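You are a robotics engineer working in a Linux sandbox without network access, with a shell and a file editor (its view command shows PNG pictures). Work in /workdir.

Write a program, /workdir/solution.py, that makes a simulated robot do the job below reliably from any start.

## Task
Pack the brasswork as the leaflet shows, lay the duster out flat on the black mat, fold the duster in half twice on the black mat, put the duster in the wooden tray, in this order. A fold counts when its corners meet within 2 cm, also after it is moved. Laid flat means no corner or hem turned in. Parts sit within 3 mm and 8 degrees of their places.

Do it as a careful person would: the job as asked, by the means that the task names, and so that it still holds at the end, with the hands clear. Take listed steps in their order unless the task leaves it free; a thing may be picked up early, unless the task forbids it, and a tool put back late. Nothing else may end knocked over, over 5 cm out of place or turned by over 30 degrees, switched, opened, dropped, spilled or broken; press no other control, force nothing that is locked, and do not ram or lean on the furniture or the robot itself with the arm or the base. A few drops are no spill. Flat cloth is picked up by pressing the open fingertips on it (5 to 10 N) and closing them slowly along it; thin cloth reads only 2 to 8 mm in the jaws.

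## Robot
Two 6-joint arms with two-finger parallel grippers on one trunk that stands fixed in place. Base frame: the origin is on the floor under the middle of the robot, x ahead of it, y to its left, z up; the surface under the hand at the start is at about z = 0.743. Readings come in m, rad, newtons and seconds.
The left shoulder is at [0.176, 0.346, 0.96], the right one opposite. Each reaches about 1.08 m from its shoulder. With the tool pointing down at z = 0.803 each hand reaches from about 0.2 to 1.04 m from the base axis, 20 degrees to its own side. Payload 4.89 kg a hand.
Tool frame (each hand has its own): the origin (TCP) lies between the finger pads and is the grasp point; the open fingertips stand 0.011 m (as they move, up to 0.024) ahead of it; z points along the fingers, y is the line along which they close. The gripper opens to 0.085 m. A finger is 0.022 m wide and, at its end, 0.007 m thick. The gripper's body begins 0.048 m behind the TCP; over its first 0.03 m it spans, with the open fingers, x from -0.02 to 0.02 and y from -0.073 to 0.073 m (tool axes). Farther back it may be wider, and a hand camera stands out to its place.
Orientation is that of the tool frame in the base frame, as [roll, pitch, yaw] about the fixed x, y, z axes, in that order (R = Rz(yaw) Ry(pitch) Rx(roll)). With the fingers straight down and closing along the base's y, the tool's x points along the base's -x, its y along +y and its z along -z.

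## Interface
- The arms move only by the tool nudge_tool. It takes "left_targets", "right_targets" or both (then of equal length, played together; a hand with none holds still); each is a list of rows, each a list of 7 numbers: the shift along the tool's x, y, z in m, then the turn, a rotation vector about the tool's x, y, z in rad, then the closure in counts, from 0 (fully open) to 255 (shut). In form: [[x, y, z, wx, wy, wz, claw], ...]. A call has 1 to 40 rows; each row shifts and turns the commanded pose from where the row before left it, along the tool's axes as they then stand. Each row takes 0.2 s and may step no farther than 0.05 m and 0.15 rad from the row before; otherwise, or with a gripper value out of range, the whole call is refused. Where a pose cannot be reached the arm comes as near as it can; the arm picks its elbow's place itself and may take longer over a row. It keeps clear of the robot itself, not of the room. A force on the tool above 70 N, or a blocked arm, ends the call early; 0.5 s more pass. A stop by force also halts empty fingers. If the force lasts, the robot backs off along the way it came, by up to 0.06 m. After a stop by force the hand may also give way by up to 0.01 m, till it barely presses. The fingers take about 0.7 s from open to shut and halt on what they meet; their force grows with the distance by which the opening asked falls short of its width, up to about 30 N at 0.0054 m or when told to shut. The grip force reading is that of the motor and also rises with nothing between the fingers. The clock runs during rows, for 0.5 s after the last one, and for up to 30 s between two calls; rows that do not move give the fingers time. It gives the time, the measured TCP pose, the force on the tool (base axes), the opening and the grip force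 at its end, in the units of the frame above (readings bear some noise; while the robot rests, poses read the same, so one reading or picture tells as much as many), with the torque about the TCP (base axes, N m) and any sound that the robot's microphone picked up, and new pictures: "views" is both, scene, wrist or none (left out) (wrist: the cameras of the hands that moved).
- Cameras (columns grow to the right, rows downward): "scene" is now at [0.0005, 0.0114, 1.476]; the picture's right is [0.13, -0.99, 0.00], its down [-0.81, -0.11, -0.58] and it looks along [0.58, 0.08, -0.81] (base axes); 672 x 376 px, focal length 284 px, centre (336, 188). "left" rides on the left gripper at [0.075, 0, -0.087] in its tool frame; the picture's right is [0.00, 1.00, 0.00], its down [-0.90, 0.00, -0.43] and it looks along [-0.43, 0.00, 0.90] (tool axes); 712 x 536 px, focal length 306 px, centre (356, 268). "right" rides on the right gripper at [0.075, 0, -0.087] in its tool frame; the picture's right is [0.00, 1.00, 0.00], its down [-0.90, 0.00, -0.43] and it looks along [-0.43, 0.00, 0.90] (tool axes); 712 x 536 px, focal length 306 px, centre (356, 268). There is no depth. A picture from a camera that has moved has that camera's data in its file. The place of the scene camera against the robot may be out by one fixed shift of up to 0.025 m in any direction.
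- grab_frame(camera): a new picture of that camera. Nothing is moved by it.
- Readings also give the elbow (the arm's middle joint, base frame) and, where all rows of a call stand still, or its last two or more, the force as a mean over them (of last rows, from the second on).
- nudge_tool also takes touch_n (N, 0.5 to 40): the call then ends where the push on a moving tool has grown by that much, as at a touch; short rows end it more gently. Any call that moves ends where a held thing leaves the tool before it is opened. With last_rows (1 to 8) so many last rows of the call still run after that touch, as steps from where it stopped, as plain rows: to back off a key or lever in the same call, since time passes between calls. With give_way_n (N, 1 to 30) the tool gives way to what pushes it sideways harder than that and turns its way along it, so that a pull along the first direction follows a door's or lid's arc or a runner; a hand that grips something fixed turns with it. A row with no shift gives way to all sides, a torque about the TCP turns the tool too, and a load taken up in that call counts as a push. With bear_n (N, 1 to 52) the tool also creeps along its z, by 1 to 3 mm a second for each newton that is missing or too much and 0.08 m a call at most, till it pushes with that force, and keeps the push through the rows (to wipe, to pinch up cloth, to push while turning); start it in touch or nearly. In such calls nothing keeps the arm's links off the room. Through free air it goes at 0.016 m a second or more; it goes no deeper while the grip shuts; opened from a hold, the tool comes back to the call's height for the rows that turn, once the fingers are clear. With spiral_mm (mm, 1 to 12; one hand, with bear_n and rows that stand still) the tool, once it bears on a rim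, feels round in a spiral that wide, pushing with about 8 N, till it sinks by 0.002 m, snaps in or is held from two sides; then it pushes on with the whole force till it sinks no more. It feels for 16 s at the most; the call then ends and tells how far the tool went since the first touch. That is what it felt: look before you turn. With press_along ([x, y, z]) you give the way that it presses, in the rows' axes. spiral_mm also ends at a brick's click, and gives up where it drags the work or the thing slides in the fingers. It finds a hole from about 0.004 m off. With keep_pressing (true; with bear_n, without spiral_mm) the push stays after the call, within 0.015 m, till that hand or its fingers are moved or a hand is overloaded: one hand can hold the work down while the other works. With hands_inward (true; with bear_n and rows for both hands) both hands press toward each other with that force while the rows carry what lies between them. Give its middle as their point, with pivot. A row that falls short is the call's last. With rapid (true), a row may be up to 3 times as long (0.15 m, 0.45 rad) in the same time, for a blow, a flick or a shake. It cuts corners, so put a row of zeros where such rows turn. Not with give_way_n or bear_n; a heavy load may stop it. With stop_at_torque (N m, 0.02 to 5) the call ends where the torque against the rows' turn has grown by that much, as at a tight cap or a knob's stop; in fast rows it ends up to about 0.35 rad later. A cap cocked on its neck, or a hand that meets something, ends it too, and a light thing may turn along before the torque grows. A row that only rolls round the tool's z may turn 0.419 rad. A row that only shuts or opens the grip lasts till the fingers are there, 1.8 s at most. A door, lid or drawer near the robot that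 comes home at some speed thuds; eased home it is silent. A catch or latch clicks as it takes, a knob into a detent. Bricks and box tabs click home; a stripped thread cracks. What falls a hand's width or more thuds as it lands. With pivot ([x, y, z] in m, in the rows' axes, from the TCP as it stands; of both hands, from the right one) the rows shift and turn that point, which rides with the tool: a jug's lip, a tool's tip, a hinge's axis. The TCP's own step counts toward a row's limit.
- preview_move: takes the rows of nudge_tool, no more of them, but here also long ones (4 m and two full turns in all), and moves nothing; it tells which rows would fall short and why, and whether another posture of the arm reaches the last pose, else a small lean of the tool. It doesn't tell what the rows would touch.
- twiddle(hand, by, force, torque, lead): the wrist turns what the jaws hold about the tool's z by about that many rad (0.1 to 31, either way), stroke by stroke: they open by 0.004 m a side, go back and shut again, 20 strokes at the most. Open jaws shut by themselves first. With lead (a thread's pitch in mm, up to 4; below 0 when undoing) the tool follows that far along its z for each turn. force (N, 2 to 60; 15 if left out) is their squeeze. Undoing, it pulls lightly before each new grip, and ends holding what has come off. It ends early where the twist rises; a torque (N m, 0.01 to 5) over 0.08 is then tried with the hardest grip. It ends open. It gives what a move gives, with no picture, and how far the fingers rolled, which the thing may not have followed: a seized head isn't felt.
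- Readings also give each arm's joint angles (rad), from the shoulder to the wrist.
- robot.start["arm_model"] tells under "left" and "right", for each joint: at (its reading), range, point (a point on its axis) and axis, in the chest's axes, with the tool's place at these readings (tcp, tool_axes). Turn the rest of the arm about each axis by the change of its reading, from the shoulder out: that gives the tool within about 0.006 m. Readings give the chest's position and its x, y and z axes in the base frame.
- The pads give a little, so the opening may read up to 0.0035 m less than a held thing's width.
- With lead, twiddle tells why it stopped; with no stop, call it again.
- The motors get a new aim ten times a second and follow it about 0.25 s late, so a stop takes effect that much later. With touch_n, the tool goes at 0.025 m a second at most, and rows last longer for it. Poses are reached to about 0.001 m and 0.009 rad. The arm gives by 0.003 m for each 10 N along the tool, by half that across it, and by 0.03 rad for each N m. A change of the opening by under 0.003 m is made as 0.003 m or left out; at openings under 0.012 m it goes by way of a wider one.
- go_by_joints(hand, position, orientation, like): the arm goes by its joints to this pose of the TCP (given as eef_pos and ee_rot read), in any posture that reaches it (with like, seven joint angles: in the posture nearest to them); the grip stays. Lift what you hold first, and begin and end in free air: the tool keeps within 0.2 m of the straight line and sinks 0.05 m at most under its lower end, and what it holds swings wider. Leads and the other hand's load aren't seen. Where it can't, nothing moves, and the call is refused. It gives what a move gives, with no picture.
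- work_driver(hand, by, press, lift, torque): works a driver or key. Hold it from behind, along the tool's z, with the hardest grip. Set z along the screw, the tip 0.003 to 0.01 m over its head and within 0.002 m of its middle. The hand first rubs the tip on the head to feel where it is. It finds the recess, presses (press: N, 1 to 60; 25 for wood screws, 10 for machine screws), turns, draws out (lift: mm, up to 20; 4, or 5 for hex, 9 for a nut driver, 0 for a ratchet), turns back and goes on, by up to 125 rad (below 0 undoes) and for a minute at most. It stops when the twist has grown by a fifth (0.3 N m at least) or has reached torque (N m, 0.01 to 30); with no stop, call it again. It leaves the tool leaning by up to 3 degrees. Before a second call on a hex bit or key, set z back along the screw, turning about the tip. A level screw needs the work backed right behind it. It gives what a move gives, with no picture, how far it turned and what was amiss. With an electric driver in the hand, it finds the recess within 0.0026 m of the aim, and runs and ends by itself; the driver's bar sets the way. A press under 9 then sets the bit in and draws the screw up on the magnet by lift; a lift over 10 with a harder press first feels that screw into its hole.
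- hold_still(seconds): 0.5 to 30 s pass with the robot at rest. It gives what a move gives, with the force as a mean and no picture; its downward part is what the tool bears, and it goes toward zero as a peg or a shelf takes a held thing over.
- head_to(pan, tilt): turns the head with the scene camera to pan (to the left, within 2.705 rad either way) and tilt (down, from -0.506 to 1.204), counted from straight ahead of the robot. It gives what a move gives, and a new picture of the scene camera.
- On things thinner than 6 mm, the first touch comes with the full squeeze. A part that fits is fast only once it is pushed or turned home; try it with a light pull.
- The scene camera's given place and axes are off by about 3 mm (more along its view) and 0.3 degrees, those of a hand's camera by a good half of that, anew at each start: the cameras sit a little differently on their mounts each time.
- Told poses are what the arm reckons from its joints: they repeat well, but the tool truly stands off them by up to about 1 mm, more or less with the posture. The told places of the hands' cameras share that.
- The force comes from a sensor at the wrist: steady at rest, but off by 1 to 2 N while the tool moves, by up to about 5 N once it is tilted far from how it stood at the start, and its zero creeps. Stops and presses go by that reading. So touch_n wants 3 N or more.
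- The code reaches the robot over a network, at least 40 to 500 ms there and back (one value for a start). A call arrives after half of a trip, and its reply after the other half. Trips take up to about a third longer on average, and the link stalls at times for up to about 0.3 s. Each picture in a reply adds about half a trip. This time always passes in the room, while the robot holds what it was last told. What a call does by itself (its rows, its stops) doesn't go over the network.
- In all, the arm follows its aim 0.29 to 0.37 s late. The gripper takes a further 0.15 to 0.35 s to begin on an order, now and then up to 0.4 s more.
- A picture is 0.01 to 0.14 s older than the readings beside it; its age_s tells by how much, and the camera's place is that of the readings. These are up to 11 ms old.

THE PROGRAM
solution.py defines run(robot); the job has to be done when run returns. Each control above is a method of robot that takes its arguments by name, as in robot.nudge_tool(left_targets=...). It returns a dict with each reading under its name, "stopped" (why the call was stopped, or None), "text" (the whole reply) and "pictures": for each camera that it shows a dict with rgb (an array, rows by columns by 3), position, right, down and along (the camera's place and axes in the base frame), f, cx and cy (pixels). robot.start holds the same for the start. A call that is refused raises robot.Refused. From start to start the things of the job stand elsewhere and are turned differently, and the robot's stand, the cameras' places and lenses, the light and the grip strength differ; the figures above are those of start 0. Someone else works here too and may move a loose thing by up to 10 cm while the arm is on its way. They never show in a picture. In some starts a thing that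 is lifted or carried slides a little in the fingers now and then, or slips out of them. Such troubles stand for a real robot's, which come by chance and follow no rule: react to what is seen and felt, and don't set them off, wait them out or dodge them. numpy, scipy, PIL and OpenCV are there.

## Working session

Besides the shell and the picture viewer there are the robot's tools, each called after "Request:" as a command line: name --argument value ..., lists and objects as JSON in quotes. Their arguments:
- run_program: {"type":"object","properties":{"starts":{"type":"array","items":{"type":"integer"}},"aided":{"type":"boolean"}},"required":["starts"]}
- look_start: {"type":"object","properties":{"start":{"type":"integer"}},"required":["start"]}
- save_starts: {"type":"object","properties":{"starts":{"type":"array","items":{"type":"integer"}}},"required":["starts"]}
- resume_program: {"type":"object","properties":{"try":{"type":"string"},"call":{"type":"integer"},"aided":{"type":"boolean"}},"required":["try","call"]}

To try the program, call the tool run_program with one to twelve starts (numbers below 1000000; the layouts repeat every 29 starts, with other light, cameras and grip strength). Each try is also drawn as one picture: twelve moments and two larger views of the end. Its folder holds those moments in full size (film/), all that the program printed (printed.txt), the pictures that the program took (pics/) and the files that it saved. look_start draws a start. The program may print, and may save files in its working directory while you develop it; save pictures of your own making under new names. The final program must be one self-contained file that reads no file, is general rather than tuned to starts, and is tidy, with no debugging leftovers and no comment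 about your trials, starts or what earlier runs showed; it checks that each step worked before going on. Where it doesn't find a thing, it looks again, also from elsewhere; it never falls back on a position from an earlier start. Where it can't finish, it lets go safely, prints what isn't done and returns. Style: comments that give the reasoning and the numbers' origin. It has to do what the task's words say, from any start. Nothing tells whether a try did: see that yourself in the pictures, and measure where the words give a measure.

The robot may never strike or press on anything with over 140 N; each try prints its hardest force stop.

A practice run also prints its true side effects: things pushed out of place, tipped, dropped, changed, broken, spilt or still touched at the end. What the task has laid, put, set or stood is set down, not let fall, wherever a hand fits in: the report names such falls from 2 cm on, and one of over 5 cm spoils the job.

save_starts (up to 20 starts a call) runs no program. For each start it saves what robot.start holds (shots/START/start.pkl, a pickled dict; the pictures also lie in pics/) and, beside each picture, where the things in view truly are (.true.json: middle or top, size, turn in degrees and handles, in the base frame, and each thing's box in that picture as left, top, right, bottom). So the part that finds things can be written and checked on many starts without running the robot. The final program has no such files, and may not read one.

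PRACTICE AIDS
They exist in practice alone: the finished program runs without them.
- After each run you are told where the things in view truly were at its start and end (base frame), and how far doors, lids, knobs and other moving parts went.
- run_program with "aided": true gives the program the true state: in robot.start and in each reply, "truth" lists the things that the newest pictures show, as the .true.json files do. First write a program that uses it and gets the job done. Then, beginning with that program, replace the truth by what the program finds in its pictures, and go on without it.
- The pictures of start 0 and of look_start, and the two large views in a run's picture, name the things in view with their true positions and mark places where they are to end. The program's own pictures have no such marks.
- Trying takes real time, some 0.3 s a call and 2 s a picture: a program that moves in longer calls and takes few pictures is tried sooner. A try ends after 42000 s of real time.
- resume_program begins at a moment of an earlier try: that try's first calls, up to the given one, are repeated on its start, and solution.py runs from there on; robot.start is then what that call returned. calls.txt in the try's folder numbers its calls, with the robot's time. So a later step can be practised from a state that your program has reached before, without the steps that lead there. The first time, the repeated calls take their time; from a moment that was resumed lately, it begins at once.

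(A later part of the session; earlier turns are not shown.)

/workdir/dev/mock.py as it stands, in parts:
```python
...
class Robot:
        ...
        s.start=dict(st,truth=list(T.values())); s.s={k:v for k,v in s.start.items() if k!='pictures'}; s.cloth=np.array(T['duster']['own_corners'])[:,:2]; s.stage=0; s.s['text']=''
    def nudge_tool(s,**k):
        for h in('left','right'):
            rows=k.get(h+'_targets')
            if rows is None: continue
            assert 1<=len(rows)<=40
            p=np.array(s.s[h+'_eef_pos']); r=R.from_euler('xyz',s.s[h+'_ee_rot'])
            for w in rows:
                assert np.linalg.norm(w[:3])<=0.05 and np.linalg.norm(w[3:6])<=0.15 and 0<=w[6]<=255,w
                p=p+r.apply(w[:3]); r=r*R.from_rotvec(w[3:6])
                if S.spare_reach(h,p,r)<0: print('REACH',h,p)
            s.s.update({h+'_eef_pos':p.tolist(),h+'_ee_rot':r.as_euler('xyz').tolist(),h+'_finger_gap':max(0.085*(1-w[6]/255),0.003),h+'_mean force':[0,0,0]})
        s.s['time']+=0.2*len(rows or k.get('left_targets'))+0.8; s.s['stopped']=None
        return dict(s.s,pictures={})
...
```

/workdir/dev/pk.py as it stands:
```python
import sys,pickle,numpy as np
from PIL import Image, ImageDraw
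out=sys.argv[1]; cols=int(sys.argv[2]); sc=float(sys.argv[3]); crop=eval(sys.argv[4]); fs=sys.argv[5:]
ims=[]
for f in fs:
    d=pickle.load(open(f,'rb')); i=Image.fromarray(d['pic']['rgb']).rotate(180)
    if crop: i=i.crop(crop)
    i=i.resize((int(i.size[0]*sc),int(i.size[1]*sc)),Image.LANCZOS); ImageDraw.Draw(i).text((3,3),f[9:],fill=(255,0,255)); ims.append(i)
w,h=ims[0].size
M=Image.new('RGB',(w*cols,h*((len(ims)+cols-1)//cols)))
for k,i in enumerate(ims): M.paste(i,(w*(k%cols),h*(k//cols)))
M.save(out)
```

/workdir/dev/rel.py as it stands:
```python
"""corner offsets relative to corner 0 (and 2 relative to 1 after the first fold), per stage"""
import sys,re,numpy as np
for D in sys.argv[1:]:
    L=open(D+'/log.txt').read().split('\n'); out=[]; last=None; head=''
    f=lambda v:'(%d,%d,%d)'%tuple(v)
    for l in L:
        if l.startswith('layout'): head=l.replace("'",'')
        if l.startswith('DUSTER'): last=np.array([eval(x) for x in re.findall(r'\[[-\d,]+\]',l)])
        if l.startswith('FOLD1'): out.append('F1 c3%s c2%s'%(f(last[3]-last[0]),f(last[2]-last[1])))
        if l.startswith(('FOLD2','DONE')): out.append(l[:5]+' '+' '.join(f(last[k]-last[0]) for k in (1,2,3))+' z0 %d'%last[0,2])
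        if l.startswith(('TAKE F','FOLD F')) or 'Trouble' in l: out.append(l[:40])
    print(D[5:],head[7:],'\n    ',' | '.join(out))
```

Request:
run_program --starts '[58,59,60,61,62,63,64,65,66,67,68,69]' --aided true

```text
start 58: the program ran to its end; ended at 237 s after 130 calls; force stops 0; side effects: none; picture: runs/021_start58/film.png
truly, at the start (base frame, m): engine lamp middle [0.451, 0.706, 0.773], turned -23.0 degrees; safety valve middle [0.416, 0.572, 0.769], turned -5.0 degrees; engine lamp middle [0.548, 0.661, 0.773], turned 61.0 degrees; grease cup middle [0.426, 0.429, 0.758], turned -166.0 degrees; whistle middle [0.419, 0.487, 0.777], turned -14.0 degrees; grease cup middle [0.464, 0.628, 0.758], turned 4.0 degrees; duster middle [0.765, -0.352, 0.742], its own corners [[0.629, -0.112, 0.744], [0.537, -0.466, 0.755], [0.891, -0.583, 0.737], [0.992, -0.216, 0.741]], 100% lying open; black mat top [0.535, 0.1, 0.743], turned 90.0 degrees; brass tray top [0.456, -0.332, 0.745], turned -86.0 degrees; carrying block middle [0.57, 0.495, 0.752], turned -90.0 degrees; wooden tray middle [0.456, -0.332, 0.754], turned -86.0 degrees; leaflet middle [0.862, 0.519, 0.873], turned -81.0 degrees
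truly, at the end (base frame, m): grease cup middle [0.426, 0.429, 0.758], turned -166.0 degrees; duster middle [0.45, -0.338, 0.75], its own corners [[0.351, -0.257, 0.746], [0.353, -0.266, 0.755], [0.347, -0.254, 0.75], [0.36, -0.256, 0.748]], 27% lying open; black mat top [0.535, 0.1, 0.743], turned 90.0 degrees; brass tray top [0.456, -0.332, 0.745], turned -86.0 degrees; wooden tray middle [0.456, -0.332, 0.754], turned -86.0 degrees; carrying block middle [0.57, 0.495, 0.752], turned -90.0 degrees; leaflet middle [0.862, 0.519, 0.873], turned -81.0 degrees

start 59: the program ran to its end; ended at 232 s after 127 calls; force stops 0; side effects: none; picture: runs/021_start59/film.png
truly, at the start (base frame, m): engine lamp middle [0.48, 0.574, 0.773], turned -112.0 degrees; safety valve middle [0.472, 0.479, 0.769], turned -158.0 degrees; engine lamp middle [0.632, 0.635, 0.773], turned 27.0 degrees; grease cup middle [0.566, 0.459, 0.758], turned 110.0 degrees; whistle middle [0.549, 0.4, 0.777], turned 80.0 degrees; grease cup middle [0.529, 0.702, 0.758], turned -57.0 degrees; duster middle [0.857, -0.337, 0.744], its own corners [[0.682, -0.125, 0.745], [0.653, -0.486, 0.746], [1.02, -0.545, 0.741], [1.059, -0.165, 0.741]], 100% lying open; black mat top [0.635, 0.1, 0.743], turned 90.0 degrees; brass tray top [0.57, -0.339, 0.745], turned -90.0 degrees; wooden tray middle [0.57, -0.339, 0.754], turned -90.0 degrees; carrying block middle [0.67, 0.495, 0.752], turned -90.0 degrees
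truly, at the end (base frame, m): grease cup middle [0.566, 0.459, 0.758], turned 110.0 degrees; whistle middle [0.549, 0.4, 0.777], turned 80.0 degrees; duster middle [0.571, -0.334, 0.752], its own corners [[0.489, -0.23, 0.746], [0.495, -0.245, 0.755], [0.487, -0.233, 0.748], [0.5, -0.234, 0.748]], 25% lying open; black mat top [0.635, 0.1, 0.743], turned 90.0 degrees; brass tray top [0.57, -0.339, 0.745], turned -90.0 degrees; wooden tray middle [0.57, -0.339, 0.754], turned -90.0 degrees; carrying block middle [0.67, 0.495, 0.752], turned -90.0 degrees; leaflet middle [0.989, 0.446, 0.873], turned -93.0 degrees

start 60: the program ran to its end; ended at 262 s after 126 calls; force stops 2, the hardest at 85 N; side effects: none; picture: runs/021_start60/film.png
truly, at the start (base frame, m): engine lamp middle [0.463, 0.373, 0.773], turned 7.0 degrees; safety valve middle [0.609, 0.577, 0.769], turned 143.0 degrees; engine lamp middle [0.435, 0.439, 0.773], turned 40.0 degrees; grease cup middle [0.364, 0.313, 0.758], turned -40.0 degrees; whistle middle [0.529, 0.459, 0.777], turned -87.0 degrees; grease cup middle [0.396, 0.367, 0.758], turned 4.0 degrees; duster middle [0.822, -0.454, 0.742], its own corners [[0.67, -0.223, 0.744], [0.603, -0.588, 0.762], [0.964, -0.677, 0.74], [1.04, -0.303, 0.741]], 100% lying open; black mat top [0.585, 0.0, 0.743], turned 90.0 degrees; brass tray top [0.518, -0.453, 0.745], turned -87.0 degrees; carrying block middle [0.62, 0.395, 0.752], turned -90.0 degrees; wooden tray middle [0.518, -0.453, 0.754], turned -87.0 degrees
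truly, at the end (base frame, m): duster middle [0.471, -0.084, 0.749], its own corners [[0.387, 0.128, 0.744], [0.425, -0.237, 0.744], [0.413, -0.302, 0.749], [0.359, 0.073, 0.742]], 50% lying open; black mat top [0.585, 0.0, 0.743], turned 90.0 degrees; brass tray top [0.518, -0.453, 0.745], turned -87.0 degrees; wooden tray middle [0.518, -0.453, 0.754], turned -87.0 degrees

start 61: the program ran to its end; ended at 231 s after 131 calls; force stops 0; side effects: none; picture: runs/021_start61/film.png
truly, at the start (base frame, m): engine lamp middle [0.457, 0.478, 0.773], turned 55.0 degrees; safety valve middle [0.526, 0.327, 0.769], turned -65.0 degrees; engine lamp middle [0.563, 0.391, 0.773], turned -72.0 degrees; grease cup middle [0.466, 0.363, 0.758], turned 162.0 degrees; whistle middle [0.647, 0.521, 0.777], turned 7.0 degrees; grease cup middle [0.553, 0.446, 0.758], turned 82.0 degrees; duster middle [0.901, -0.423, 0.741], its own corners [[0.705, -0.227, 0.744], [0.709, -0.61, 0.741], [1.088, -0.612, 0.741], [1.084, -0.23, 0.741]], 100% lying open; black mat top [0.635, 0.0, 0.743], turned 90.0 degrees; brass tray top [0.559, -0.461, 0.745], turned -85.0 degrees; wooden tray middle [0.559, -0.461, 0.754], turned -85.0 degrees; carrying block middle [0.67, 0.395, 0.752], turned -90.0 degrees
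truly, at the end (base frame, m): safety valve middle [0.526, 0.327, 0.769], turned -65.0 degrees; engine lamp middle [0.563, 0.391, 0.773], turned -72.0 degrees; duster middle [0.559, -0.469, 0.75], its own corners [[0.462, -0.381, 0.746], [0.455, -0.404, 0.757], [0.459, -0.388, 0.75], [0.473, -0.379, 0.748]], 27% lying open; black mat top [0.635, 0.0, 0.743], turned 90.0 degrees; brass tray top [0.559, -0.461, 0.745], turned -85.0 degrees; wooden tray middle [0.559, -0.461, 0.754], turned -85.0 degrees; carrying block middle [0.67, 0.395, 0.752], turned -90.0 degrees; leaflet middle [0.975, 0.382, 0.873], turned -90.0 degrees

start 62: the program ran to its end; ended at 255 s after 130 calls; force stops 0; side effects: none; picture: runs/021_start62/film.png
truly, at the start (base frame, m): engine lamp middle [0.419, 0.571, 0.773], turned 125.0 degrees; safety valve middle [0.44, 0.414, 0.769], turned 178.0 degrees; engine lamp middle [0.485, 0.655, 0.773], turned -94.0 degrees; grease cup middle [0.354, 0.448, 0.758], turned -2.0 degrees; whistle middle [0.369, 0.663, 0.777], turned 171.0 degrees; grease cup middle [0.46, 0.498, 0.758], turned 38.0 degrees; duster middle [0.732, -0.321, 0.745], its own corners [[0.533, -0.14, 0.744], [0.544, -0.498, 0.741], [0.921, -0.507, 0.741], [0.911, -0.125, 0.741]], 100% lying open; black mat top [0.535, 0.1, 0.743], turned 90.0 degrees; brass tray top [0.47, -0.32, 0.745], turned -90.0 degrees; carrying block middle [0.57, 0.495, 0.752], turned -90.0 degrees; wooden tray middle [0.47, -0.32, 0.754], turned -90.0 degrees; leaflet middle [0.889, 0.449, 0.873], turned -87.0 degrees
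truly, at the end (base frame, m): safety valve middle [0.44, 0.414, 0.769], turned 178.0 degrees; grease cup middle [0.354, 0.448, 0.758], turned -2.0 degrees; grease cup middle [0.46, 0.498, 0.758], turned 38.0 degrees; duster middle [0.473, -0.328, 0.753], its own corners [[0.392, -0.228, 0.746], [0.418, -0.232, 0.76], [0.395, -0.221, 0.749], [0.405, -0.228, 0.748]], 25% lying open; black mat top [0.535, 0.1, 0.743], turned 90.0 degrees; brass tray top [0.47, -0.32, 0.745], turned -90.0 degrees; wooden tray middle [0.47, -0.32, 0.754], turned -90.0 degrees; carrying block middle [0.57, 0.495, 0.752], turned -90.0 degrees; leaflet middle [0.889, 0.449, 0.873], turned -87.0 degrees

start 63: the program ran to its end; ended at 251 s after 139 calls; force stops 0; side effects: none; picture: runs/021_start63/film.png
truly, at the start (base frame, m): engine lamp middle [0.476, 0.605, 0.773], turned 166.0 degrees; safety valve middle [0.485, 0.67, 0.769], turned 98.0 degrees; engine lamp middle [0.546, 0.454, 0.773], turned -94.0 degrees; grease cup middle [0.519, 0.519, 0.758], turned 114.0 degrees; whistle middle [0.541, 0.563, 0.777], turned 88.0 degrees; grease cup middle [0.465, 0.459, 0.758], turned 141.0 degrees; duster middle [0.833, -0.337, 0.745], its own corners [[0.63, -0.171, 0.744], [0.649, -0.521, 0.741], [1.027, -0.516, 0.741], [1.006, -0.137, 0.741]], 100% lying open; black mat top [0.635, 0.1, 0.743], turned 90.0 degrees; brass tray top [0.57, -0.32, 0.745], turned -90.0 degrees; carrying block middle [0.67, 0.495, 0.752], turned -90.0 degrees; leaflet middle [0.95, 0.435, 0.873], turned -77.0 degrees; wooden tray middle [0.57, -0.32, 0.754], turned -90.0 degrees
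truly, at the end (base frame, m): engine lamp middle [0.546, 0.454, 0.773], turned -94.0 degrees; duster middle [0.574, -0.332, 0.751], its own corners [[0.49, -0.243, 0.746], [0.482, -0.242, 0.752], [0.482, -0.226, 0.746], [0.5, -0.25, 0.747]], 27% lying open; black mat top [0.635, 0.1, 0.743], turned 90.0 degrees; brass tray top [0.57, -0.32, 0.745], turned -90.0 degrees; wooden tray middle [0.57, -0.32, 0.754], turned -90.0 degrees; carrying block middle [0.67, 0.495, 0.752], turned -90.0 degrees; leaflet middle [0.95, 0.435, 0.873], turned -77.0 degrees

start 64: the program ran to its end; ended at 314 s after 155 calls; force stops 2, the hardest at 92 N; side effects: none; picture: runs/021_start64/film.png
truly, at the start (base frame, m): engine lamp middle [0.362, 0.587, 0.773], turned -53.0 degrees; safety valve middle [0.429, 0.679, 0.769], turned 62.0 degrees; engine lamp middle [0.459, 0.452, 0.773], turned -114.0 degrees; grease cup middle [0.396, 0.433, 0.758], turned -38.0 degrees; whistle middle [0.612, 0.66, 0.777], turned -85.0 degrees; grease cup middle [0.362, 0.488, 0.758], turned -110.0 degrees; duster middle [0.749, -0.333, 0.744], its own corners [[0.542, -0.159, 0.744], [0.572, -0.518, 0.751], [0.946, -0.509, 0.741], [0.915, -0.128, 0.741]], 99% lying open; black mat top [0.535, 0.1, 0.743], turned 90.0 degrees; brass tray top [0.473, -0.367, 0.745], turned -91.0 degrees; carrying block middle [0.57, 0.495, 0.752], turned -90.0 degrees; wooden tray middle [0.473, -0.367, 0.754], turned -91.0 degrees; leaflet middle [0.885, 0.465, 0.873], turned -92.0 degrees
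truly, at the end (base frame, m): engine lamp middle [0.459, 0.452, 0.773], turned -114.0 degrees; grease cup middle [0.396, 0.433, 0.758], turned -38.0 degrees; duster middle [0.474, -0.371, 0.753], its own corners [[0.401, -0.264, 0.746], [0.398, -0.303, 0.763], [0.392, -0.248, 0.746], [0.375, -0.315, 0.746]], 27% lying open; black mat top [0.535, 0.1, 0.743], turned 90.0 degrees; brass tray top [0.473, -0.367, 0.745], turned -91.0 degrees; wooden tray middle [0.473, -0.367, 0.754], turned -91.0 degrees; carrying block middle [0.57, 0.495, 0.752], turned -90.0 degrees; leaflet middle [0.885, 0.465, 0.873], turned -92.0 degrees

start 65: the program ran to its end; ended at 274 s after 126 calls; force stops 0; side effects: none; picture: runs/021_start65/film.png
truly, at the start (base frame, m): engine lamp middle [0.529, 0.445, 0.773], turned 14.0 degrees; safety valve middle [0.569, 0.644, 0.769], turned 71.0 degrees; engine lamp middle [0.723, 0.606, 0.773], turned -178.0 degrees; grease cup middle [0.514, 0.52, 0.758], turned 92.0 degrees; whistle middle [0.475, 0.617, 0.777], turned 109.0 degrees; grease cup middle [0.443, 0.457, 0.758], turned -164.0 degrees; duster middle [0.853, -0.369, 0.744], its own corners [[0.678, -0.157, 0.744], [0.649, -0.531, 0.769], [1.016, -0.578, 0.741], [1.055, -0.198, 0.741]], 100% lying open; black mat top [0.635, 0.05, 0.743], turned 90.0 degrees; brass tray top [0.562, -0.402, 0.745], turned -94.0 degrees; wooden tray middle [0.562, -0.402, 0.754], turned -94.0 degrees; carrying block middle [0.67, 0.445, 0.752], turned -90.0 degrees
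truly, at the end (base frame, m): engine lamp middle [0.529, 0.445, 0.773], turned 14.0 degrees; duster middle [0.565, -0.392, 0.75], its own corners [[0.494, -0.282, 0.746], [0.479, -0.308, 0.75], [0.484, -0.29, 0.747], [0.504, -0.28, 0.748]], 27% lying open; black mat top [0.635, 0.05, 0.743], turned 90.0 degrees; brass tray top [0.562, -0.402, 0.745], turned -94.0 degrees; wooden tray middle [0.562, -0.402, 0.754], turned -94.0 degrees; carrying block middle [0.67, 0.445, 0.752], turned -90.0 degrees; leaflet middle [0.967, 0.444, 0.873], turned -92.0 degrees

start 66: the program ran to its end; ended at 237 s after 127 calls; force stops 0; side effects: none; picture: runs/021_start66/film.png
truly, at the start (base frame, m): engine lamp middle [0.454, 0.423, 0.773], turned -64.0 degrees; safety valve middle [0.499, 0.328, 0.769], turned -82.0 degrees; engine lamp middle [0.405, 0.34, 0.773], turned -138.0 degrees; grease cup middle [0.519, 0.42, 0.758], turned 128.0 degrees; whistle middle [0.528, 0.519, 0.777], turned -14.0 degrees; grease cup middle [0.466, 0.493, 0.758], turned 47.0 degrees; duster middle [0.831, -0.41, 0.742], its own corners [[0.607, -0.257, 0.752], [0.673, -0.624, 0.741], [1.046, -0.565, 0.741], [0.978, -0.189, 0.741]], 100% lying open; black mat top [0.585, 0.0, 0.743], turned 90.0 degrees; brass tray top [0.508, -0.431, 0.745], turned -92.0 degrees; wooden tray middle [0.508, -0.431, 0.754], turned -92.0 degrees; carrying block middle [0.62, 0.395, 0.752], turned -90.0 degrees; leaflet middle [0.922, 0.334, 0.873], turned -91.0 degrees
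truly, at the end (base frame, m): safety valve middle [0.499, 0.328, 0.769], turned -82.0 degrees; engine lamp middle [0.405, 0.34, 0.773], turned -138.0 degrees; duster middle [0.509, -0.437, 0.751], its own corners [[0.418, -0.347, 0.746], [0.434, -0.348, 0.755], [0.422, -0.336, 0.748], [0.42, -0.347, 0.748]], 26% lying open; black mat top [0.585, 0.0, 0.743], turned 90.0 degrees; brass tray top [0.508, -0.431, 0.745], turned -92.0 degrees; wooden tray middle [0.508, -0.431, 0.754], turned -92.0 degrees; carrying block middle [0.62, 0.395, 0.752], turned -90.0 degrees; leaflet middle [0.922, 0.334, 0.873], turned -91.0 degrees

start 67: the program ran to its end; ended at 193 s after 114 calls; force stops 0; side effects: none; picture: runs/021_start67/film.png
truly, at the start (base frame, m): engine lamp middle [0.421, 0.66, 0.773], turned 98.0 degrees; safety valve middle [0.392, 0.568, 0.769], turned 82.0 degrees; engine lamp middle [0.418, 0.438, 0.773], turned 93.0 degrees; grease cup middle [0.426, 0.496, 0.758], turned 85.0 degrees; whistle middle [0.33, 0.421, 0.777], turned 167.0 degrees; grease cup middle [0.318, 0.478, 0.758], turned -70.0 degrees; duster middle [0.695, -0.319, 0.745], its own corners [[0.501, -0.133, 0.744], [0.502, -0.489, 0.741], [0.878, -0.511, 0.741], [0.879, -0.128, 0.741]], 100% lying open; black mat top [0.485, 0.1, 0.743], turned 90.0 degrees; brass tray top [0.42, -0.32, 0.745], turned -90.0 degrees; wooden tray middle [0.42, -0.32, 0.754], turned -90.0 degrees; carrying block middle [0.52, 0.495, 0.752], turned -90.0 degrees; leaflet middle [0.801, 0.444, 0.873], turned -83.0 degrees
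truly, at the end (base frame, m): engine lamp middle [0.418, 0.438, 0.773], turned 93.0 degrees; grease cup middle [0.426, 0.496, 0.758], turned 85.0 degrees; whistle middle [0.33, 0.421, 0.777], turned 167.0 degrees; duster middle [0.384, 0.152, 0.748], its own corners [[0.291, 0.242, 0.744], [0.287, 0.229, 0.755], [0.285, 0.242, 0.748], [0.3, 0.242, 0.746]], 27% lying open; black mat top [0.485, 0.1, 0.743], turned 90.0 degrees; brass tray top [0.42, -0.32, 0.745], turned -90.0 degrees; wooden tray middle [0.42, -0.32, 0.754], turned -90.0 degrees; carrying block middle [0.52, 0.495, 0.752], turned -90.0 degrees
CRASH the wooden tray is not to be seen

start 68: the program ran to its end; ended at 227 s after 128 calls; force stops 0; side effects: none; picture: runs/021_start68/film.png
truly, at the start (base frame, m): engine lamp middle [0.419, 0.443, 0.773], turned 170.0 degrees; safety valve middle [0.498, 0.36, 0.769], turned 169.0 degrees; engine lamp middle [0.424, 0.545, 0.773], turned -157.0 degrees; grease cup middle [0.389, 0.334, 0.758], turned -97.0 degrees; whistle middle [0.621, 0.533, 0.777], turned 23.0 degrees; grease cup middle [0.525, 0.533, 0.758], turned -178.0 degrees; duster middle [0.843, -0.4, 0.741], its own corners [[0.63, -0.224, 0.744], [0.67, -0.604, 0.741], [1.047, -0.571, 0.741], [1.007, -0.191, 0.741]], 100% lying open; black mat top [0.585, 0.0, 0.743], turned 90.0 degrees; brass tray top [0.51, -0.448, 0.745], turned -84.0 degrees; carrying block middle [0.62, 0.395, 0.752], turned -90.0 degrees; wooden tray middle [0.51, -0.448, 0.754], turned -84.0 degrees
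truly, at the end (base frame, m): safety valve middle [0.498, 0.36, 0.769], turned 169.0 degrees; grease cup middle [0.389, 0.334, 0.758], turned -97.0 degrees; duster middle [0.514, -0.446, 0.751], its own corners [[0.428, -0.346, 0.746], [0.451, -0.354, 0.758], [0.431, -0.344, 0.75], [0.439, -0.344, 0.748]], 26% lying open; black mat top [0.585, 0.0, 0.743], turned 90.0 degrees; brass tray top [0.51, -0.448, 0.745], turned -84.0 degrees; wooden tray middle [0.51, -0.448, 0.754], turned -84.0 degrees; carrying block middle [0.62, 0.395, 0.752], turned -90.0 degrees; leaflet middle [0.916, 0.353, 0.873], turned -90.0 degrees

start 69: the program ran to its end; ended at 265 s after 126 calls; force stops 0; side effects: none; picture: runs/021_start69/film.png
truly, at the start (base frame, m): engine lamp middle [0.53, 0.639, 0.773], turned 37.0 degrees; safety valve middle [0.438, 0.368, 0.769], turned 167.0 degrees; engine lamp middle [0.613, 0.576, 0.773], turned 6.0 degrees; grease cup middle [0.551, 0.468, 0.758], turned 115.0 degrees; whistle middle [0.535, 0.359, 0.777], turned -116.0 degrees; grease cup middle [0.447, 0.5, 0.758], turned -77.0 degrees; duster middle [0.864, -0.415, 0.742], its own corners [[0.739, -0.169, 0.744], [0.632, -0.525, 0.767], [0.979, -0.643, 0.716], [1.097, -0.29, 0.741]], 100% lying open; black mat top [0.635, 0.05, 0.743], turned 90.0 degrees; brass tray top [0.56, -0.388, 0.745], turned -91.0 degrees; carrying block middle [0.67, 0.445, 0.752], turned -90.0 degrees; wooden tray middle [0.56, -0.388, 0.754], turned -91.0 degrees
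truly, at the end (base frame, m): safety valve middle [0.438, 0.368, 0.769], turned 167.0 degrees; grease cup middle [0.551, 0.468, 0.758], turned 115.0 degrees; whistle middle [0.535, 0.359, 0.777], turned -116.0 degrees; duster middle [0.566, -0.396, 0.751], its own corners [[0.49, -0.297, 0.746], [0.506, -0.296, 0.754], [0.493, -0.283, 0.75], [0.491, -0.298, 0.748]], 27% lying open; black mat top [0.635, 0.05, 0.743], turned 90.0 degrees; brass tray top [0.56, -0.388, 0.745], turned -91.0 degrees; wooden tray middle [0.56, -0.388, 0.754], turned -91.0 degrees; carrying block middle [0.67, 0.445, 0.752], turned -90.0 degrees; leaflet middle [0.958, 0.415, 0.873], turned -90.0 degrees
```

```bash
cd /workdir; python dev/rel.py runs/021_*; for d in runs/021_*; do grep -H STOP $d/log.txt | sed 's/nudge_tool//; s/log.txt//; s/(the readings.*//' | cut -c10-260; done
```

```text
021_start58 0 V 0 
     F1 c3(8,1,2) c2(-8,8,1) | FOLD2 (4,-6,9) (-3,2,3) (10,1,2) z0 744 | DONE  (2,-9,9) (-4,3,4) (9,1,2) z0 746
021_start59 1 V 1 
     F1 c3(9,2,2) c2(-11,8,2) | FOLD2 (6,4,9) (-5,4,1) (11,2,2) z0 744 | DONE  (6,-15,9) (-2,-3,2) (11,-4,2) z0 746
021_start60 2 V 2 
     F1 c3(6,0,3) c2(-5,6,2) | TAKE False  | FOLD False  | TAKE False  | FOLD False  | FOLD False 
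021_start61 3 V 3 
     F1 c3(10,-1,4) c2(-3,6,1) | FOLD2 (-9,-18,12) (-6,-6,2) (10,-1,2) z0 744 | DONE  (-7,-23,11) (-3,-7,4) (11,2,2) z0 746
021_start62 4 V 0 
     F1 c3(6,2,2) c2(-25,13,8) | FOLD2 (23,5,13) (-1,7,3) (6,3,2) z0 744 | DONE  (26,-4,14) (3,7,3) (13,0,2) z0 746
021_start63 5 V 1 
     F1 c3(10,1,2) c2(-8,7,1) | FOLD2 (-4,3,7) (-8,14,0) (13,2,2) z0 744 | DONE  (-8,1,6) (-8,17,0) (10,-7,1) z0 746
021_start64 6 V 2 
     F1 c3(5,1,3) c2(-7,7,2) | TAKE False  | FOLD False  | TAKE False  | FOLD False  | FOLD2 (1,-28,17) (-10,-41,35) (-22,-50,-1) z0 744 | DONE  (-3,-39,17) (-9,16,0) (-26,-51,0) z0 746
021_start65 7 V 3 
     F1 c3(9,3,2) c2(-6,9,2) | FOLD2 (-3,-7,6) (-9,-8,1) (10,3,2) z0 744 | DONE  (-15,-26,4) (-10,-8,1) (10,2,2) z0 746
021_start66 8 V 0 
     F1 c3(1,-2,7) c2(-10,8,1) | FOLD2 (14,10,9) (1,9,1) (1,-2,2) z0 744 | DONE  (16,-1,9) (4,11,2) (2,0,2) z0 746
021_start67 9 V 1 
     F1 c3(9,-1,9) c2(-2,8,1) | FOLD2 (-4,-13,11) (-6,0,4) (9,0,2) z0 744 |     raise Trouble(f"the {kind.name} is n | <run_path>.Trouble: the wooden tray is n
021_start68 10 V 2 
     F1 c3(10,7,4) c2(-15,10,1) | FOLD2 (16,11,12) (0,12,2) (10,7,2) z0 744 | DONE  (23,-8,12) (3,2,4) (11,2,2) z0 746
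021_start69 11 V 3 
     F1 c3(-10,-14,1) c2(-21,15,0) | FOLD2 (15,16,6) (1,18,0) (-2,2,2) z0 744 | DONE  (16,1,8) (3,14,4) (1,-1,2) z0 746
start58/:  #61   L[1] [0.6917 0.1709 0.7683] F[-0.7, 0.1, 0.4] gap 0.0124 t=111.7 STOP: stopped in row 1 (left hand): the held thing left the tool; the commanded pose is now the measured one
start60/:  #77  {'bear_n': 12} R[5] [ 0.4372 -0.1997  0.7697] F[0.2, 0.7, 1.7] gap 0.0116 t=171.0 STOP: stopped in row 5 (right hand): the force on the tool passed its limit at 85 N 
start60/:  #92  {'bear_n': 12} R[5] [ 0.4344 -0.2241  0.77  ] F[0.7, -0.3, 0.6] gap 0.0124 t=198.5 STOP: stopped in row 5 (right hand): the force on the tool passed its limit at 82 N 
start61/:  #59   L[1] [0.7922 0.0803 0.7683] F[1.0, -0.4, 1.2] gap 0.0120 t=107.0 STOP: stopped in row 1 (left hand): the held thing left the tool; the commanded pose is now the measured one
start62/:  #60   L[3] [0.6937 0.1709 0.7678] F[-1.3, -0.7, 1.1] gap 0.0087 t=119.8 STOP: stopped in row 1 (left hand): the held thing left the tool; the commanded pose is now the measured one
start64/:  #78  {'bear_n': 12} R[5] [ 0.382  -0.1     0.7682] F[-2.1, -3.1, 9.4] gap 0.0105 t=163.0 STOP: stopped in row 5 (right hand): the force on the tool passed its limit at 82 N 
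start64/:  #92  {'bear_n': 12} R[5] [ 0.3865 -0.1187  0.7682] F[0.6, 2.5, 4.8] gap 0.0163 t=187.2 STOP: stopped in row 5 (right hand): the force on the tool passed its limit at 92 N 
start68/:  #52  {'bear_n': 12} R[5] [ 0.7592 -0.1596  0.7675] F[-0.5, 0.0, 2.3] gap 0.0253 t=91.0 STOP: stopped in row 1 (right hand): the held thing left the tool; the commanded pose is now the measured one
```

```bash
cd /workdir; fs=""; for d in runs/021_*; do fs="$fs $(ls $d/v*.pkl | tail -1)"; done; python dev/pk.py /tmp/a.png 4 1.1 "(180,200,540,520)" $fs
```

```text
(no output)
```

View /tmp/a.png

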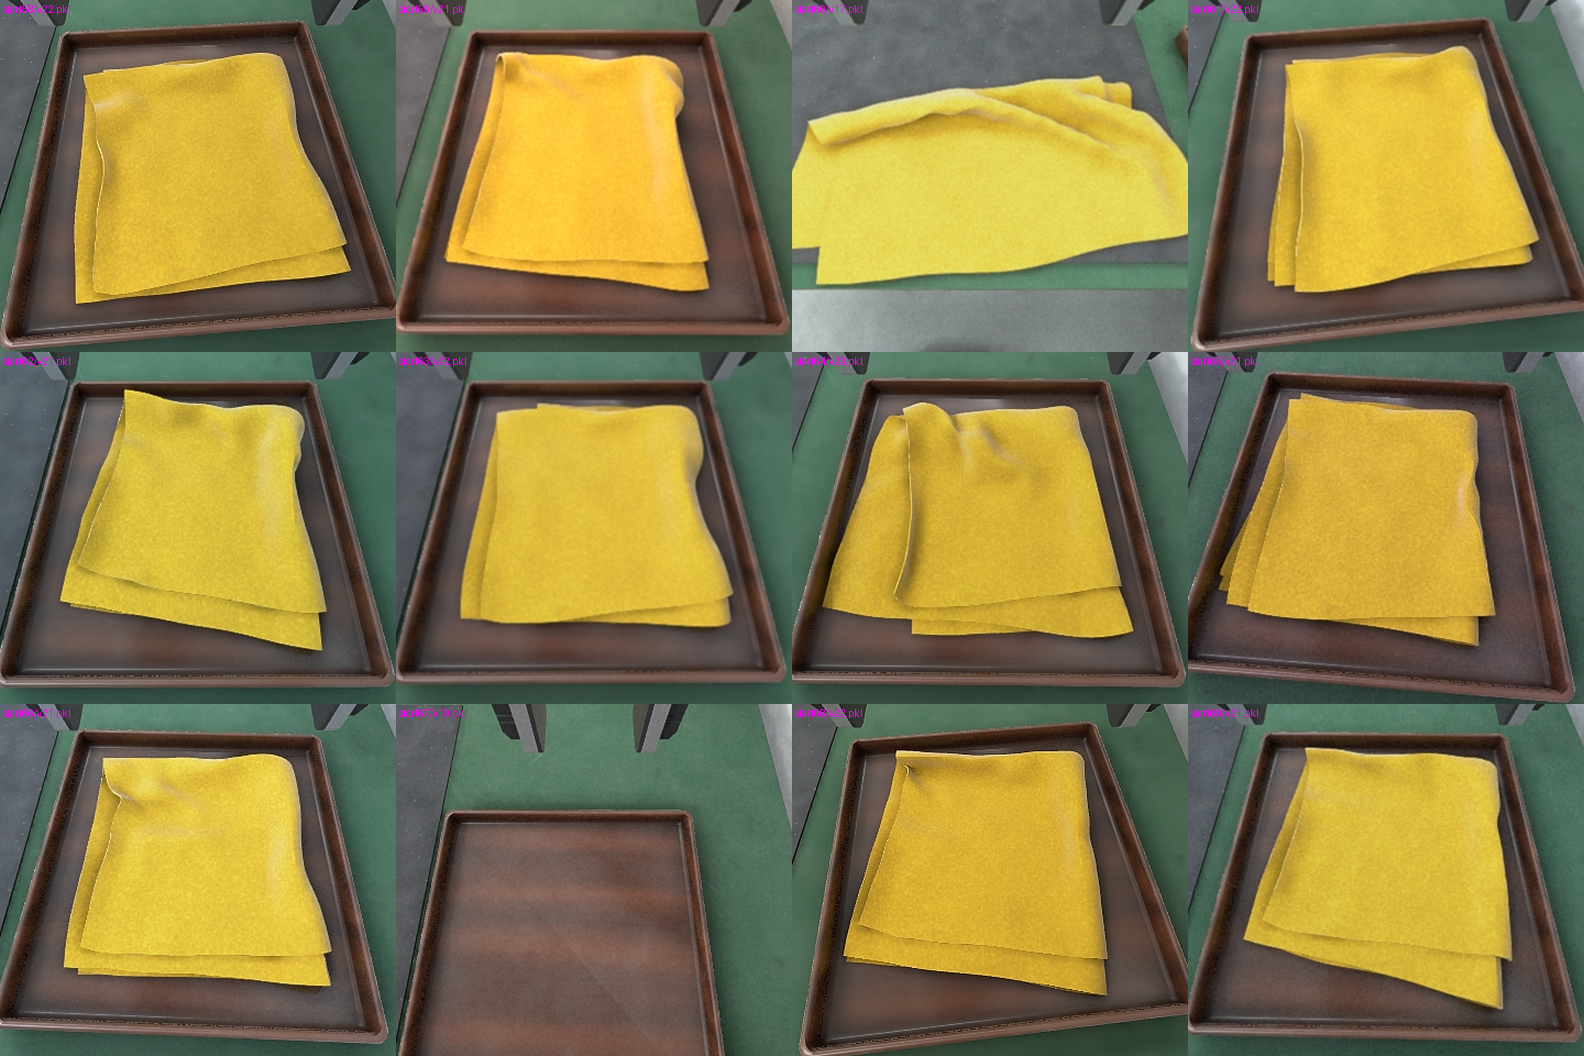

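```bash
cd /workdir; cat > dev/t6.py <<'E'
import sys,re,numpy as np
g=lambda l:np.array([eval(x) for x in re.findall(r'\[[-\d,]+\]',l)])
f=lambda A:' '.join('(%d,%d)'%tuple(v[:2]) for v in A)
fs=[]
for D in sys.argv[1:]:
    L=open(D+'/log.txt').read().split('\n'); see=tr=None; T0=None
    for l in L:
        if l.startswith('SEE'): see=g(l); v=l.split()[1]
        if l.startswith('DUSTER'): tr=g(l)
        if l.startswith('FLAT'): T0=tr; print(D[9:],'err',f(see-tr[:,:2]),'| shape',f(tr[:,:2]-tr[:,:2].mean(0)-190*np.array([[-1,1],[-1,-1],[1,-1],[1,1]])),end=''); fs.append(f'{D}/{v}.pkl')
        if l.startswith('FOLD1'): print(' | moved',f(tr[:2]-T0[:2]),'| F1',f([tr[3]-tr[0],tr[2]-tr[1]])); fs.append(f'{D}/{v}.pkl')
open('/tmp/fs','w').write(' '.join(fs))
E
python dev/t6.py runs/021_*; python dev/pk.py /tmp/a.png 4 0.75 "(90,200,622,536)" $(cut -d' ' -f1-4,9-10,17-18,21-24 /tmp/fs)
```

```text
start58 err (0,-2) (-1,-2) (-3,-1) (-1,-3) | shape (0,0) (6,0) (2,-1) (-8,0) | moved (0,0) (0,0) | F1 (8,1) (-8,8)
start59 err (0,1) (-1,1) (-4,1) (1,0) | shape (-2,1) (6,0) (3,-1) (-7,0) | moved (0,0) (1,0) | F1 (9,2) (-11,8)
start60 err (0,-1) (0,-1) (-1,0) (0,-1) | shape (-1,1) (5,-1) (3,-1) (-7,1) | moved (0,0) (0,0) | F1 (6,0) (-5,6)
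start61 err (-1,-1) (-1,0) (-1,1) (-2,-1) | shape (0,2) (2,0) (0,-3) (-3,0) | moved (0,0) (0,0) | F1 (10,-1) (-3,6)
start62 err (2,-2) (1,-1) (2,-3) (2,-3) | shape (-1,2) (4,0) (1,-1) (-3,-2) | moved (0,-1) (1,0) | F1 (6,2) (-25,13)
start63 err (0,2) (-1,2) (-3,2) (-1,0) | shape (-2,-1) (6,0) (2,-1) (-7,1) | moved (0,0) (0,0) | F1 (10,1) (-8,7)
start64 err (-1,1) (-1,0) (-3,2) (-1,-1) | shape (-1,0) (3,0) (2,-1) (-5,0) | moved (0,0) (0,-1) | F1 (5,1) (-7,7)
start65 err (0,0) (-1,0) (-4,-1) (0,-4) | shape (1,1) (3,0) (2,-1) (-6,0) | moved (0,0) (0,0) | F1 (9,3) (-6,9)
start66 err (-1,0) (-1,1) (-2,2) (-1,-2) | shape (0,0) (4,-1) (2,-1) (-7,1) | moved (0,0) (0,0) | F1 (1,-2) (-10,8)
start67 err (0,0) (0,1) (-3,1) (-1,-1) | shape (-4,-2) (7,-4) (6,3) (-8,2) | moved (0,0) (0,0) | F1 (9,-1) (-2,8)
start68 err (2,1) (2,2) (1,2) (2,0) | shape (0,2) (2,0) (1,-2) (-4,0) | moved (2,-6) (14,-2) | F1 (10,7) (-15,10)
start69 err (1,1) (1,2) (1,1) (1,0) | shape (0,1) (3,0) (1,-1) (-5,0) | moved (0,0) (0,0) | F1 (-10,-14) (-21,15)
```

View /tmp/a.png

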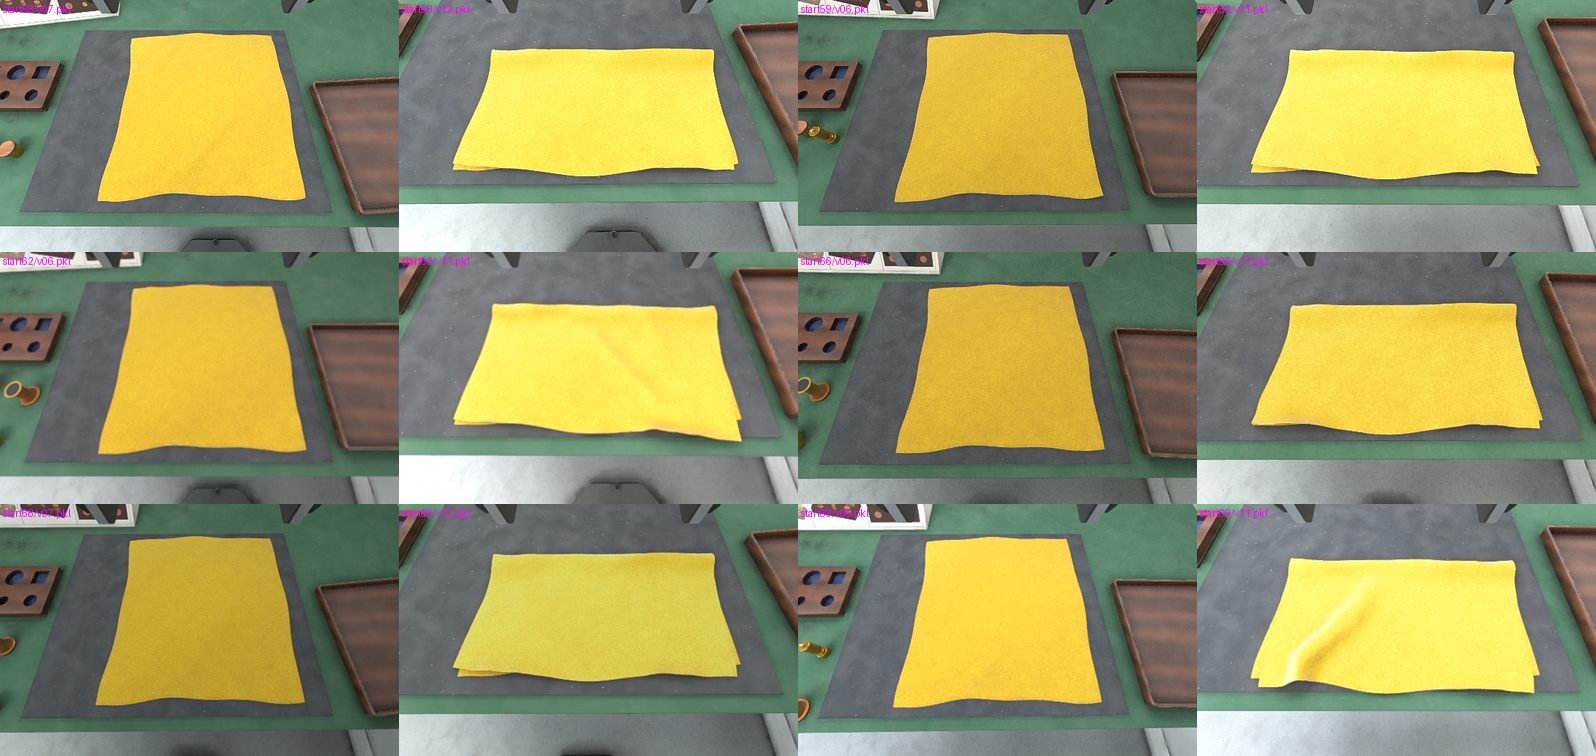

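```bash
cd /workdir; cat > dev/t7.py <<'E'
import sys,re,numpy as np
g=lambda l:np.array([eval(x) for x in re.findall(r'\[[-\d,]+\]',l)])
f=lambda A:' '.join('(%d,%d)'%tuple(v[:2]) for v in A)
for D in sys.argv[1:]:
    L=open(D+'/log.txt').read().split('\n'); T0=None; out=[]
    for l in L:
        if l.startswith('DUSTER'):
            tr=g(l)
            if T0 is not None:
                out.append(l.split()[1][:5]+' '+(f(tr-T0) if 'taken' in l else f((tr-tr[0]-T0+T0[0])[1:])))
        if l.startswith('FOLD2'): T0=tr
    print(D[9:],' | '.join(out))
E
python dev/t7.py runs/021_*; grep -A22 FOLD2 runs/021_start59/log.txt | cut -c1-150; grep -A12 FOLD2 runs/021_start67/log.txt | cut -c1-200
```

```text
start58 taken (0,-1) (-2,-5) (-1,0) (0,0) | carri (-2,-2) (-1,2) (-1,1) | [351, (-2,-3) (-1,1) (-1,0)
start59 taken (1,0) (-3,-2) (-1,3) (0,3) | carri (0,-19) (3,-7) (0,-6) | [489, (0,-19) (3,-7) (0,-6)
start60 
start61 taken (0,0) (-2,-2) (-2,-2) (0,0) | carri (3,-4) (3,0) (1,3) | [462, (2,-5) (3,-1) (1,3)
start62 taken (0,0) (-2,-2) (-1,1) (0,0) | carri (4,-9) (4,1) (8,-3) | [392, (3,-9) (4,0) (7,-3)
start63 taken (0,1) (-4,-4) (-1,0) (-1,0) | carri (-4,-2) (0,4) (-3,-8) | [490, (-4,-2) (0,3) (-3,-9)
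start64 taken (0,0) (0,-2) (1,-2) (0,1) | carri (-3,-11) (2,57) (-3,-2) | [401, (-4,-11) (1,57) (-4,-1)
start65 taken (0,0) (-4,-1) (-1,3) (-1,2) | carri (-11,-19) (-1,0) (0,-1) | [494, (-12,-19) (-1,0) (0,-1)
start66 taken (0,0) (0,-5) (0,0) (0,1) | carri (3,-11) (3,1) (1,2) | [418, (2,-11) (3,2) (1,2)
start67 
start68 taken (0,0) (2,-2) (-1,1) (-1,0) | carri (7,-19) (3,-11) (1,-5) | [428, (7,-19) (3,-10) (1,-5)
start69 taken (0,0) (-2,-3) (-1,2) (0,2) | carri (1,-14) (3,-3) (3,-3) | [490, (1,-15) (2,-4) (3,-3)
FOLD2
  #104 preview_move  PREVIEW every row is in reach
  #105 nudge_tool  L[13] [0.5857 0.5019 1.    ] F[0.4, 0.4, 0.2] gap 0.0853 R[13] [ 0.5314 -0.3355  1.0002] F[-0.9, 0.3, -0.3] gap 0.0853 t=191.0
  #106 grab_frame {'camera': 'right'}
LOCATE wooden tray [ 0.5718 -0.3336  0.74  ] yaw -0.004 m 0.94 (err mm [1.8 5.4 0. ] tilt 0 yaw -90.0) 
  #107 preview_move  PREVIEW every row is in reach
  #108 nudge_tool  L[5] [0.5848 0.5005 1.0004] F[0.4, 0.5, -0.3] gap 0.0853 t=193.2
  #109 nudge_tool  R[14] [0.5339 0.087  0.7662] F[-0.1, 0.5, 0.6] gap 0.0640 t=196.8
  #110 nudge_tool {'bear_n': 12} R[7] [0.5343 0.0871 0.7627] F[-1.8, -2.8, 11.4] gap 0.0656 t=198.9
  #111 nudge_tool {'bear_n': 12} R[3] [0.5343 0.0863 0.7625] F[-2.1, -3.3, 11.2] gap 0.0656 t=200.2
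  #112 nudge_tool {'bear_n': 12} R[3] [0.5342 0.0871 0.7624] F[-5.6, -2.8, 11.5] gap 0.0656 t=201.5
  #113 nudge_tool {'bear_n': 12} R[3] [0.5344 0.0876 0.7621] F[-4.8, -2.9, 11.6] gap 0.0652 t=202.8
  #114 nudge_tool {'bear_n': 12} R[3] [0.5343 0.0873 0.762 ] F[-5.8, -2.7, 12.4] gap 0.0656 t=204.1
  #115 nudge_tool {'bear_n': 12} R[5] [0.5356 0.0959 0.7668] F[-2.3, -11.3, 13.6] gap 0.0404 t=205.8
  #116 nudge_tool {'bear_n': 12} R[5] [0.5337 0.1101 0.7685] F[-1.7, -8.9, 11.0] gap 0.0132 t=207.5
  #117 nudge_tool  R[1] [0.5332 0.1118 0.7686] F[-0.2, -4.2, 6.0] gap 0.0128 t=208.5
  #118 nudge_tool  R[3] [0.5331 0.1121 0.7685] F[-1.2, -4.4, 5.9] gap 0.0068 t=215.0
TAKE True 
  #119 grab_frame {'camera': 'right'}
DUSTER taken v19 [441,247,744] [443,249,752] [434,254,744] [451,252,746] top 0.781 open 0.24 MISS 03:11 12:13 01:8 23:17 max 17
  #120 nudge_tool  R[34] [ 0.5707 -0.391   0.7816] F[-0.6, 1.3, 0.6] gap 0.0044 t=222.9
  #121 grab_frame {'camera': 'right'}
DUSTER carried v20 [489,-230,746] [495,-245,755] [487,-233,748] [500,-234,748] top 0.792 open 0.23 MISS 03:12 12:16 01:18 23:13 max 18
FOLD2
  #102 preview_move  PREVIEW right hand would fall short: row 4, 5, 6 (row 4: the arm would meet the robot's body; short by 0.086 m and 0.035 rad; another posture of the arm reach
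  #103 preview_move  PREVIEW right hand would fall short: row 4, 5, 6 (row 4: the arm would meet the robot's body; short by 0.12 m and 0.017 rad; another posture of the arm reache
  #104 preview_move  PREVIEW right hand would fall short: row 4, 5, 6 (row 4: the arm would meet the robot's body; short by 0.063 m and 0.017 rad; another posture of the arm reach
  #105 preview_move  PREVIEW right hand would fall short: row 4, 5, 6 (row 4: the arm would meet the robot's body; short by 0.108 m and 0.017 rad; another posture of the arm reach
  #106 preview_move  PREVIEW right hand would fall short: row 4, 5, 6 (row 4: the arm would meet the robot's body; short by 0.142 m and 0.035 rad; another posture of the arm reach
  #107 grab_frame {'camera': 'right'}
  #108 preview_move  PREVIEW right hand would fall short: row 4, 5, 6 (row 4: the arm would meet the robot's body; short by 0.088 m and 0.035 rad; another posture of the arm reach
  #109 preview_move  PREVIEW right hand would fall short: row 4, 5, 6 (row 4: the arm would meet the robot's body; short by 0.122 m and 0.017 rad; another posture of the arm reach
  #110 preview_move  PREVIEW right hand would fall short: row 4, 5, 6 (row 4: the arm would meet the robot's body; short by 0.063 m and 0.017 rad; another posture of the arm reach
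  #111 preview_move  PREVIEW right hand would fall short: row 4, 5, 6 (row 4: the arm would meet the robot's body; short by 0.109 m and 0.017 rad; another posture of the arm reach
  #112 preview_move  PREVIEW right hand would fall short: row 4, 5, 6 (row 4: the arm would meet the robot's body; short by 0.143 m and 0.035 rad; another posture of the arm reach
  #113 grab_frame {'camera': 'right'}
```

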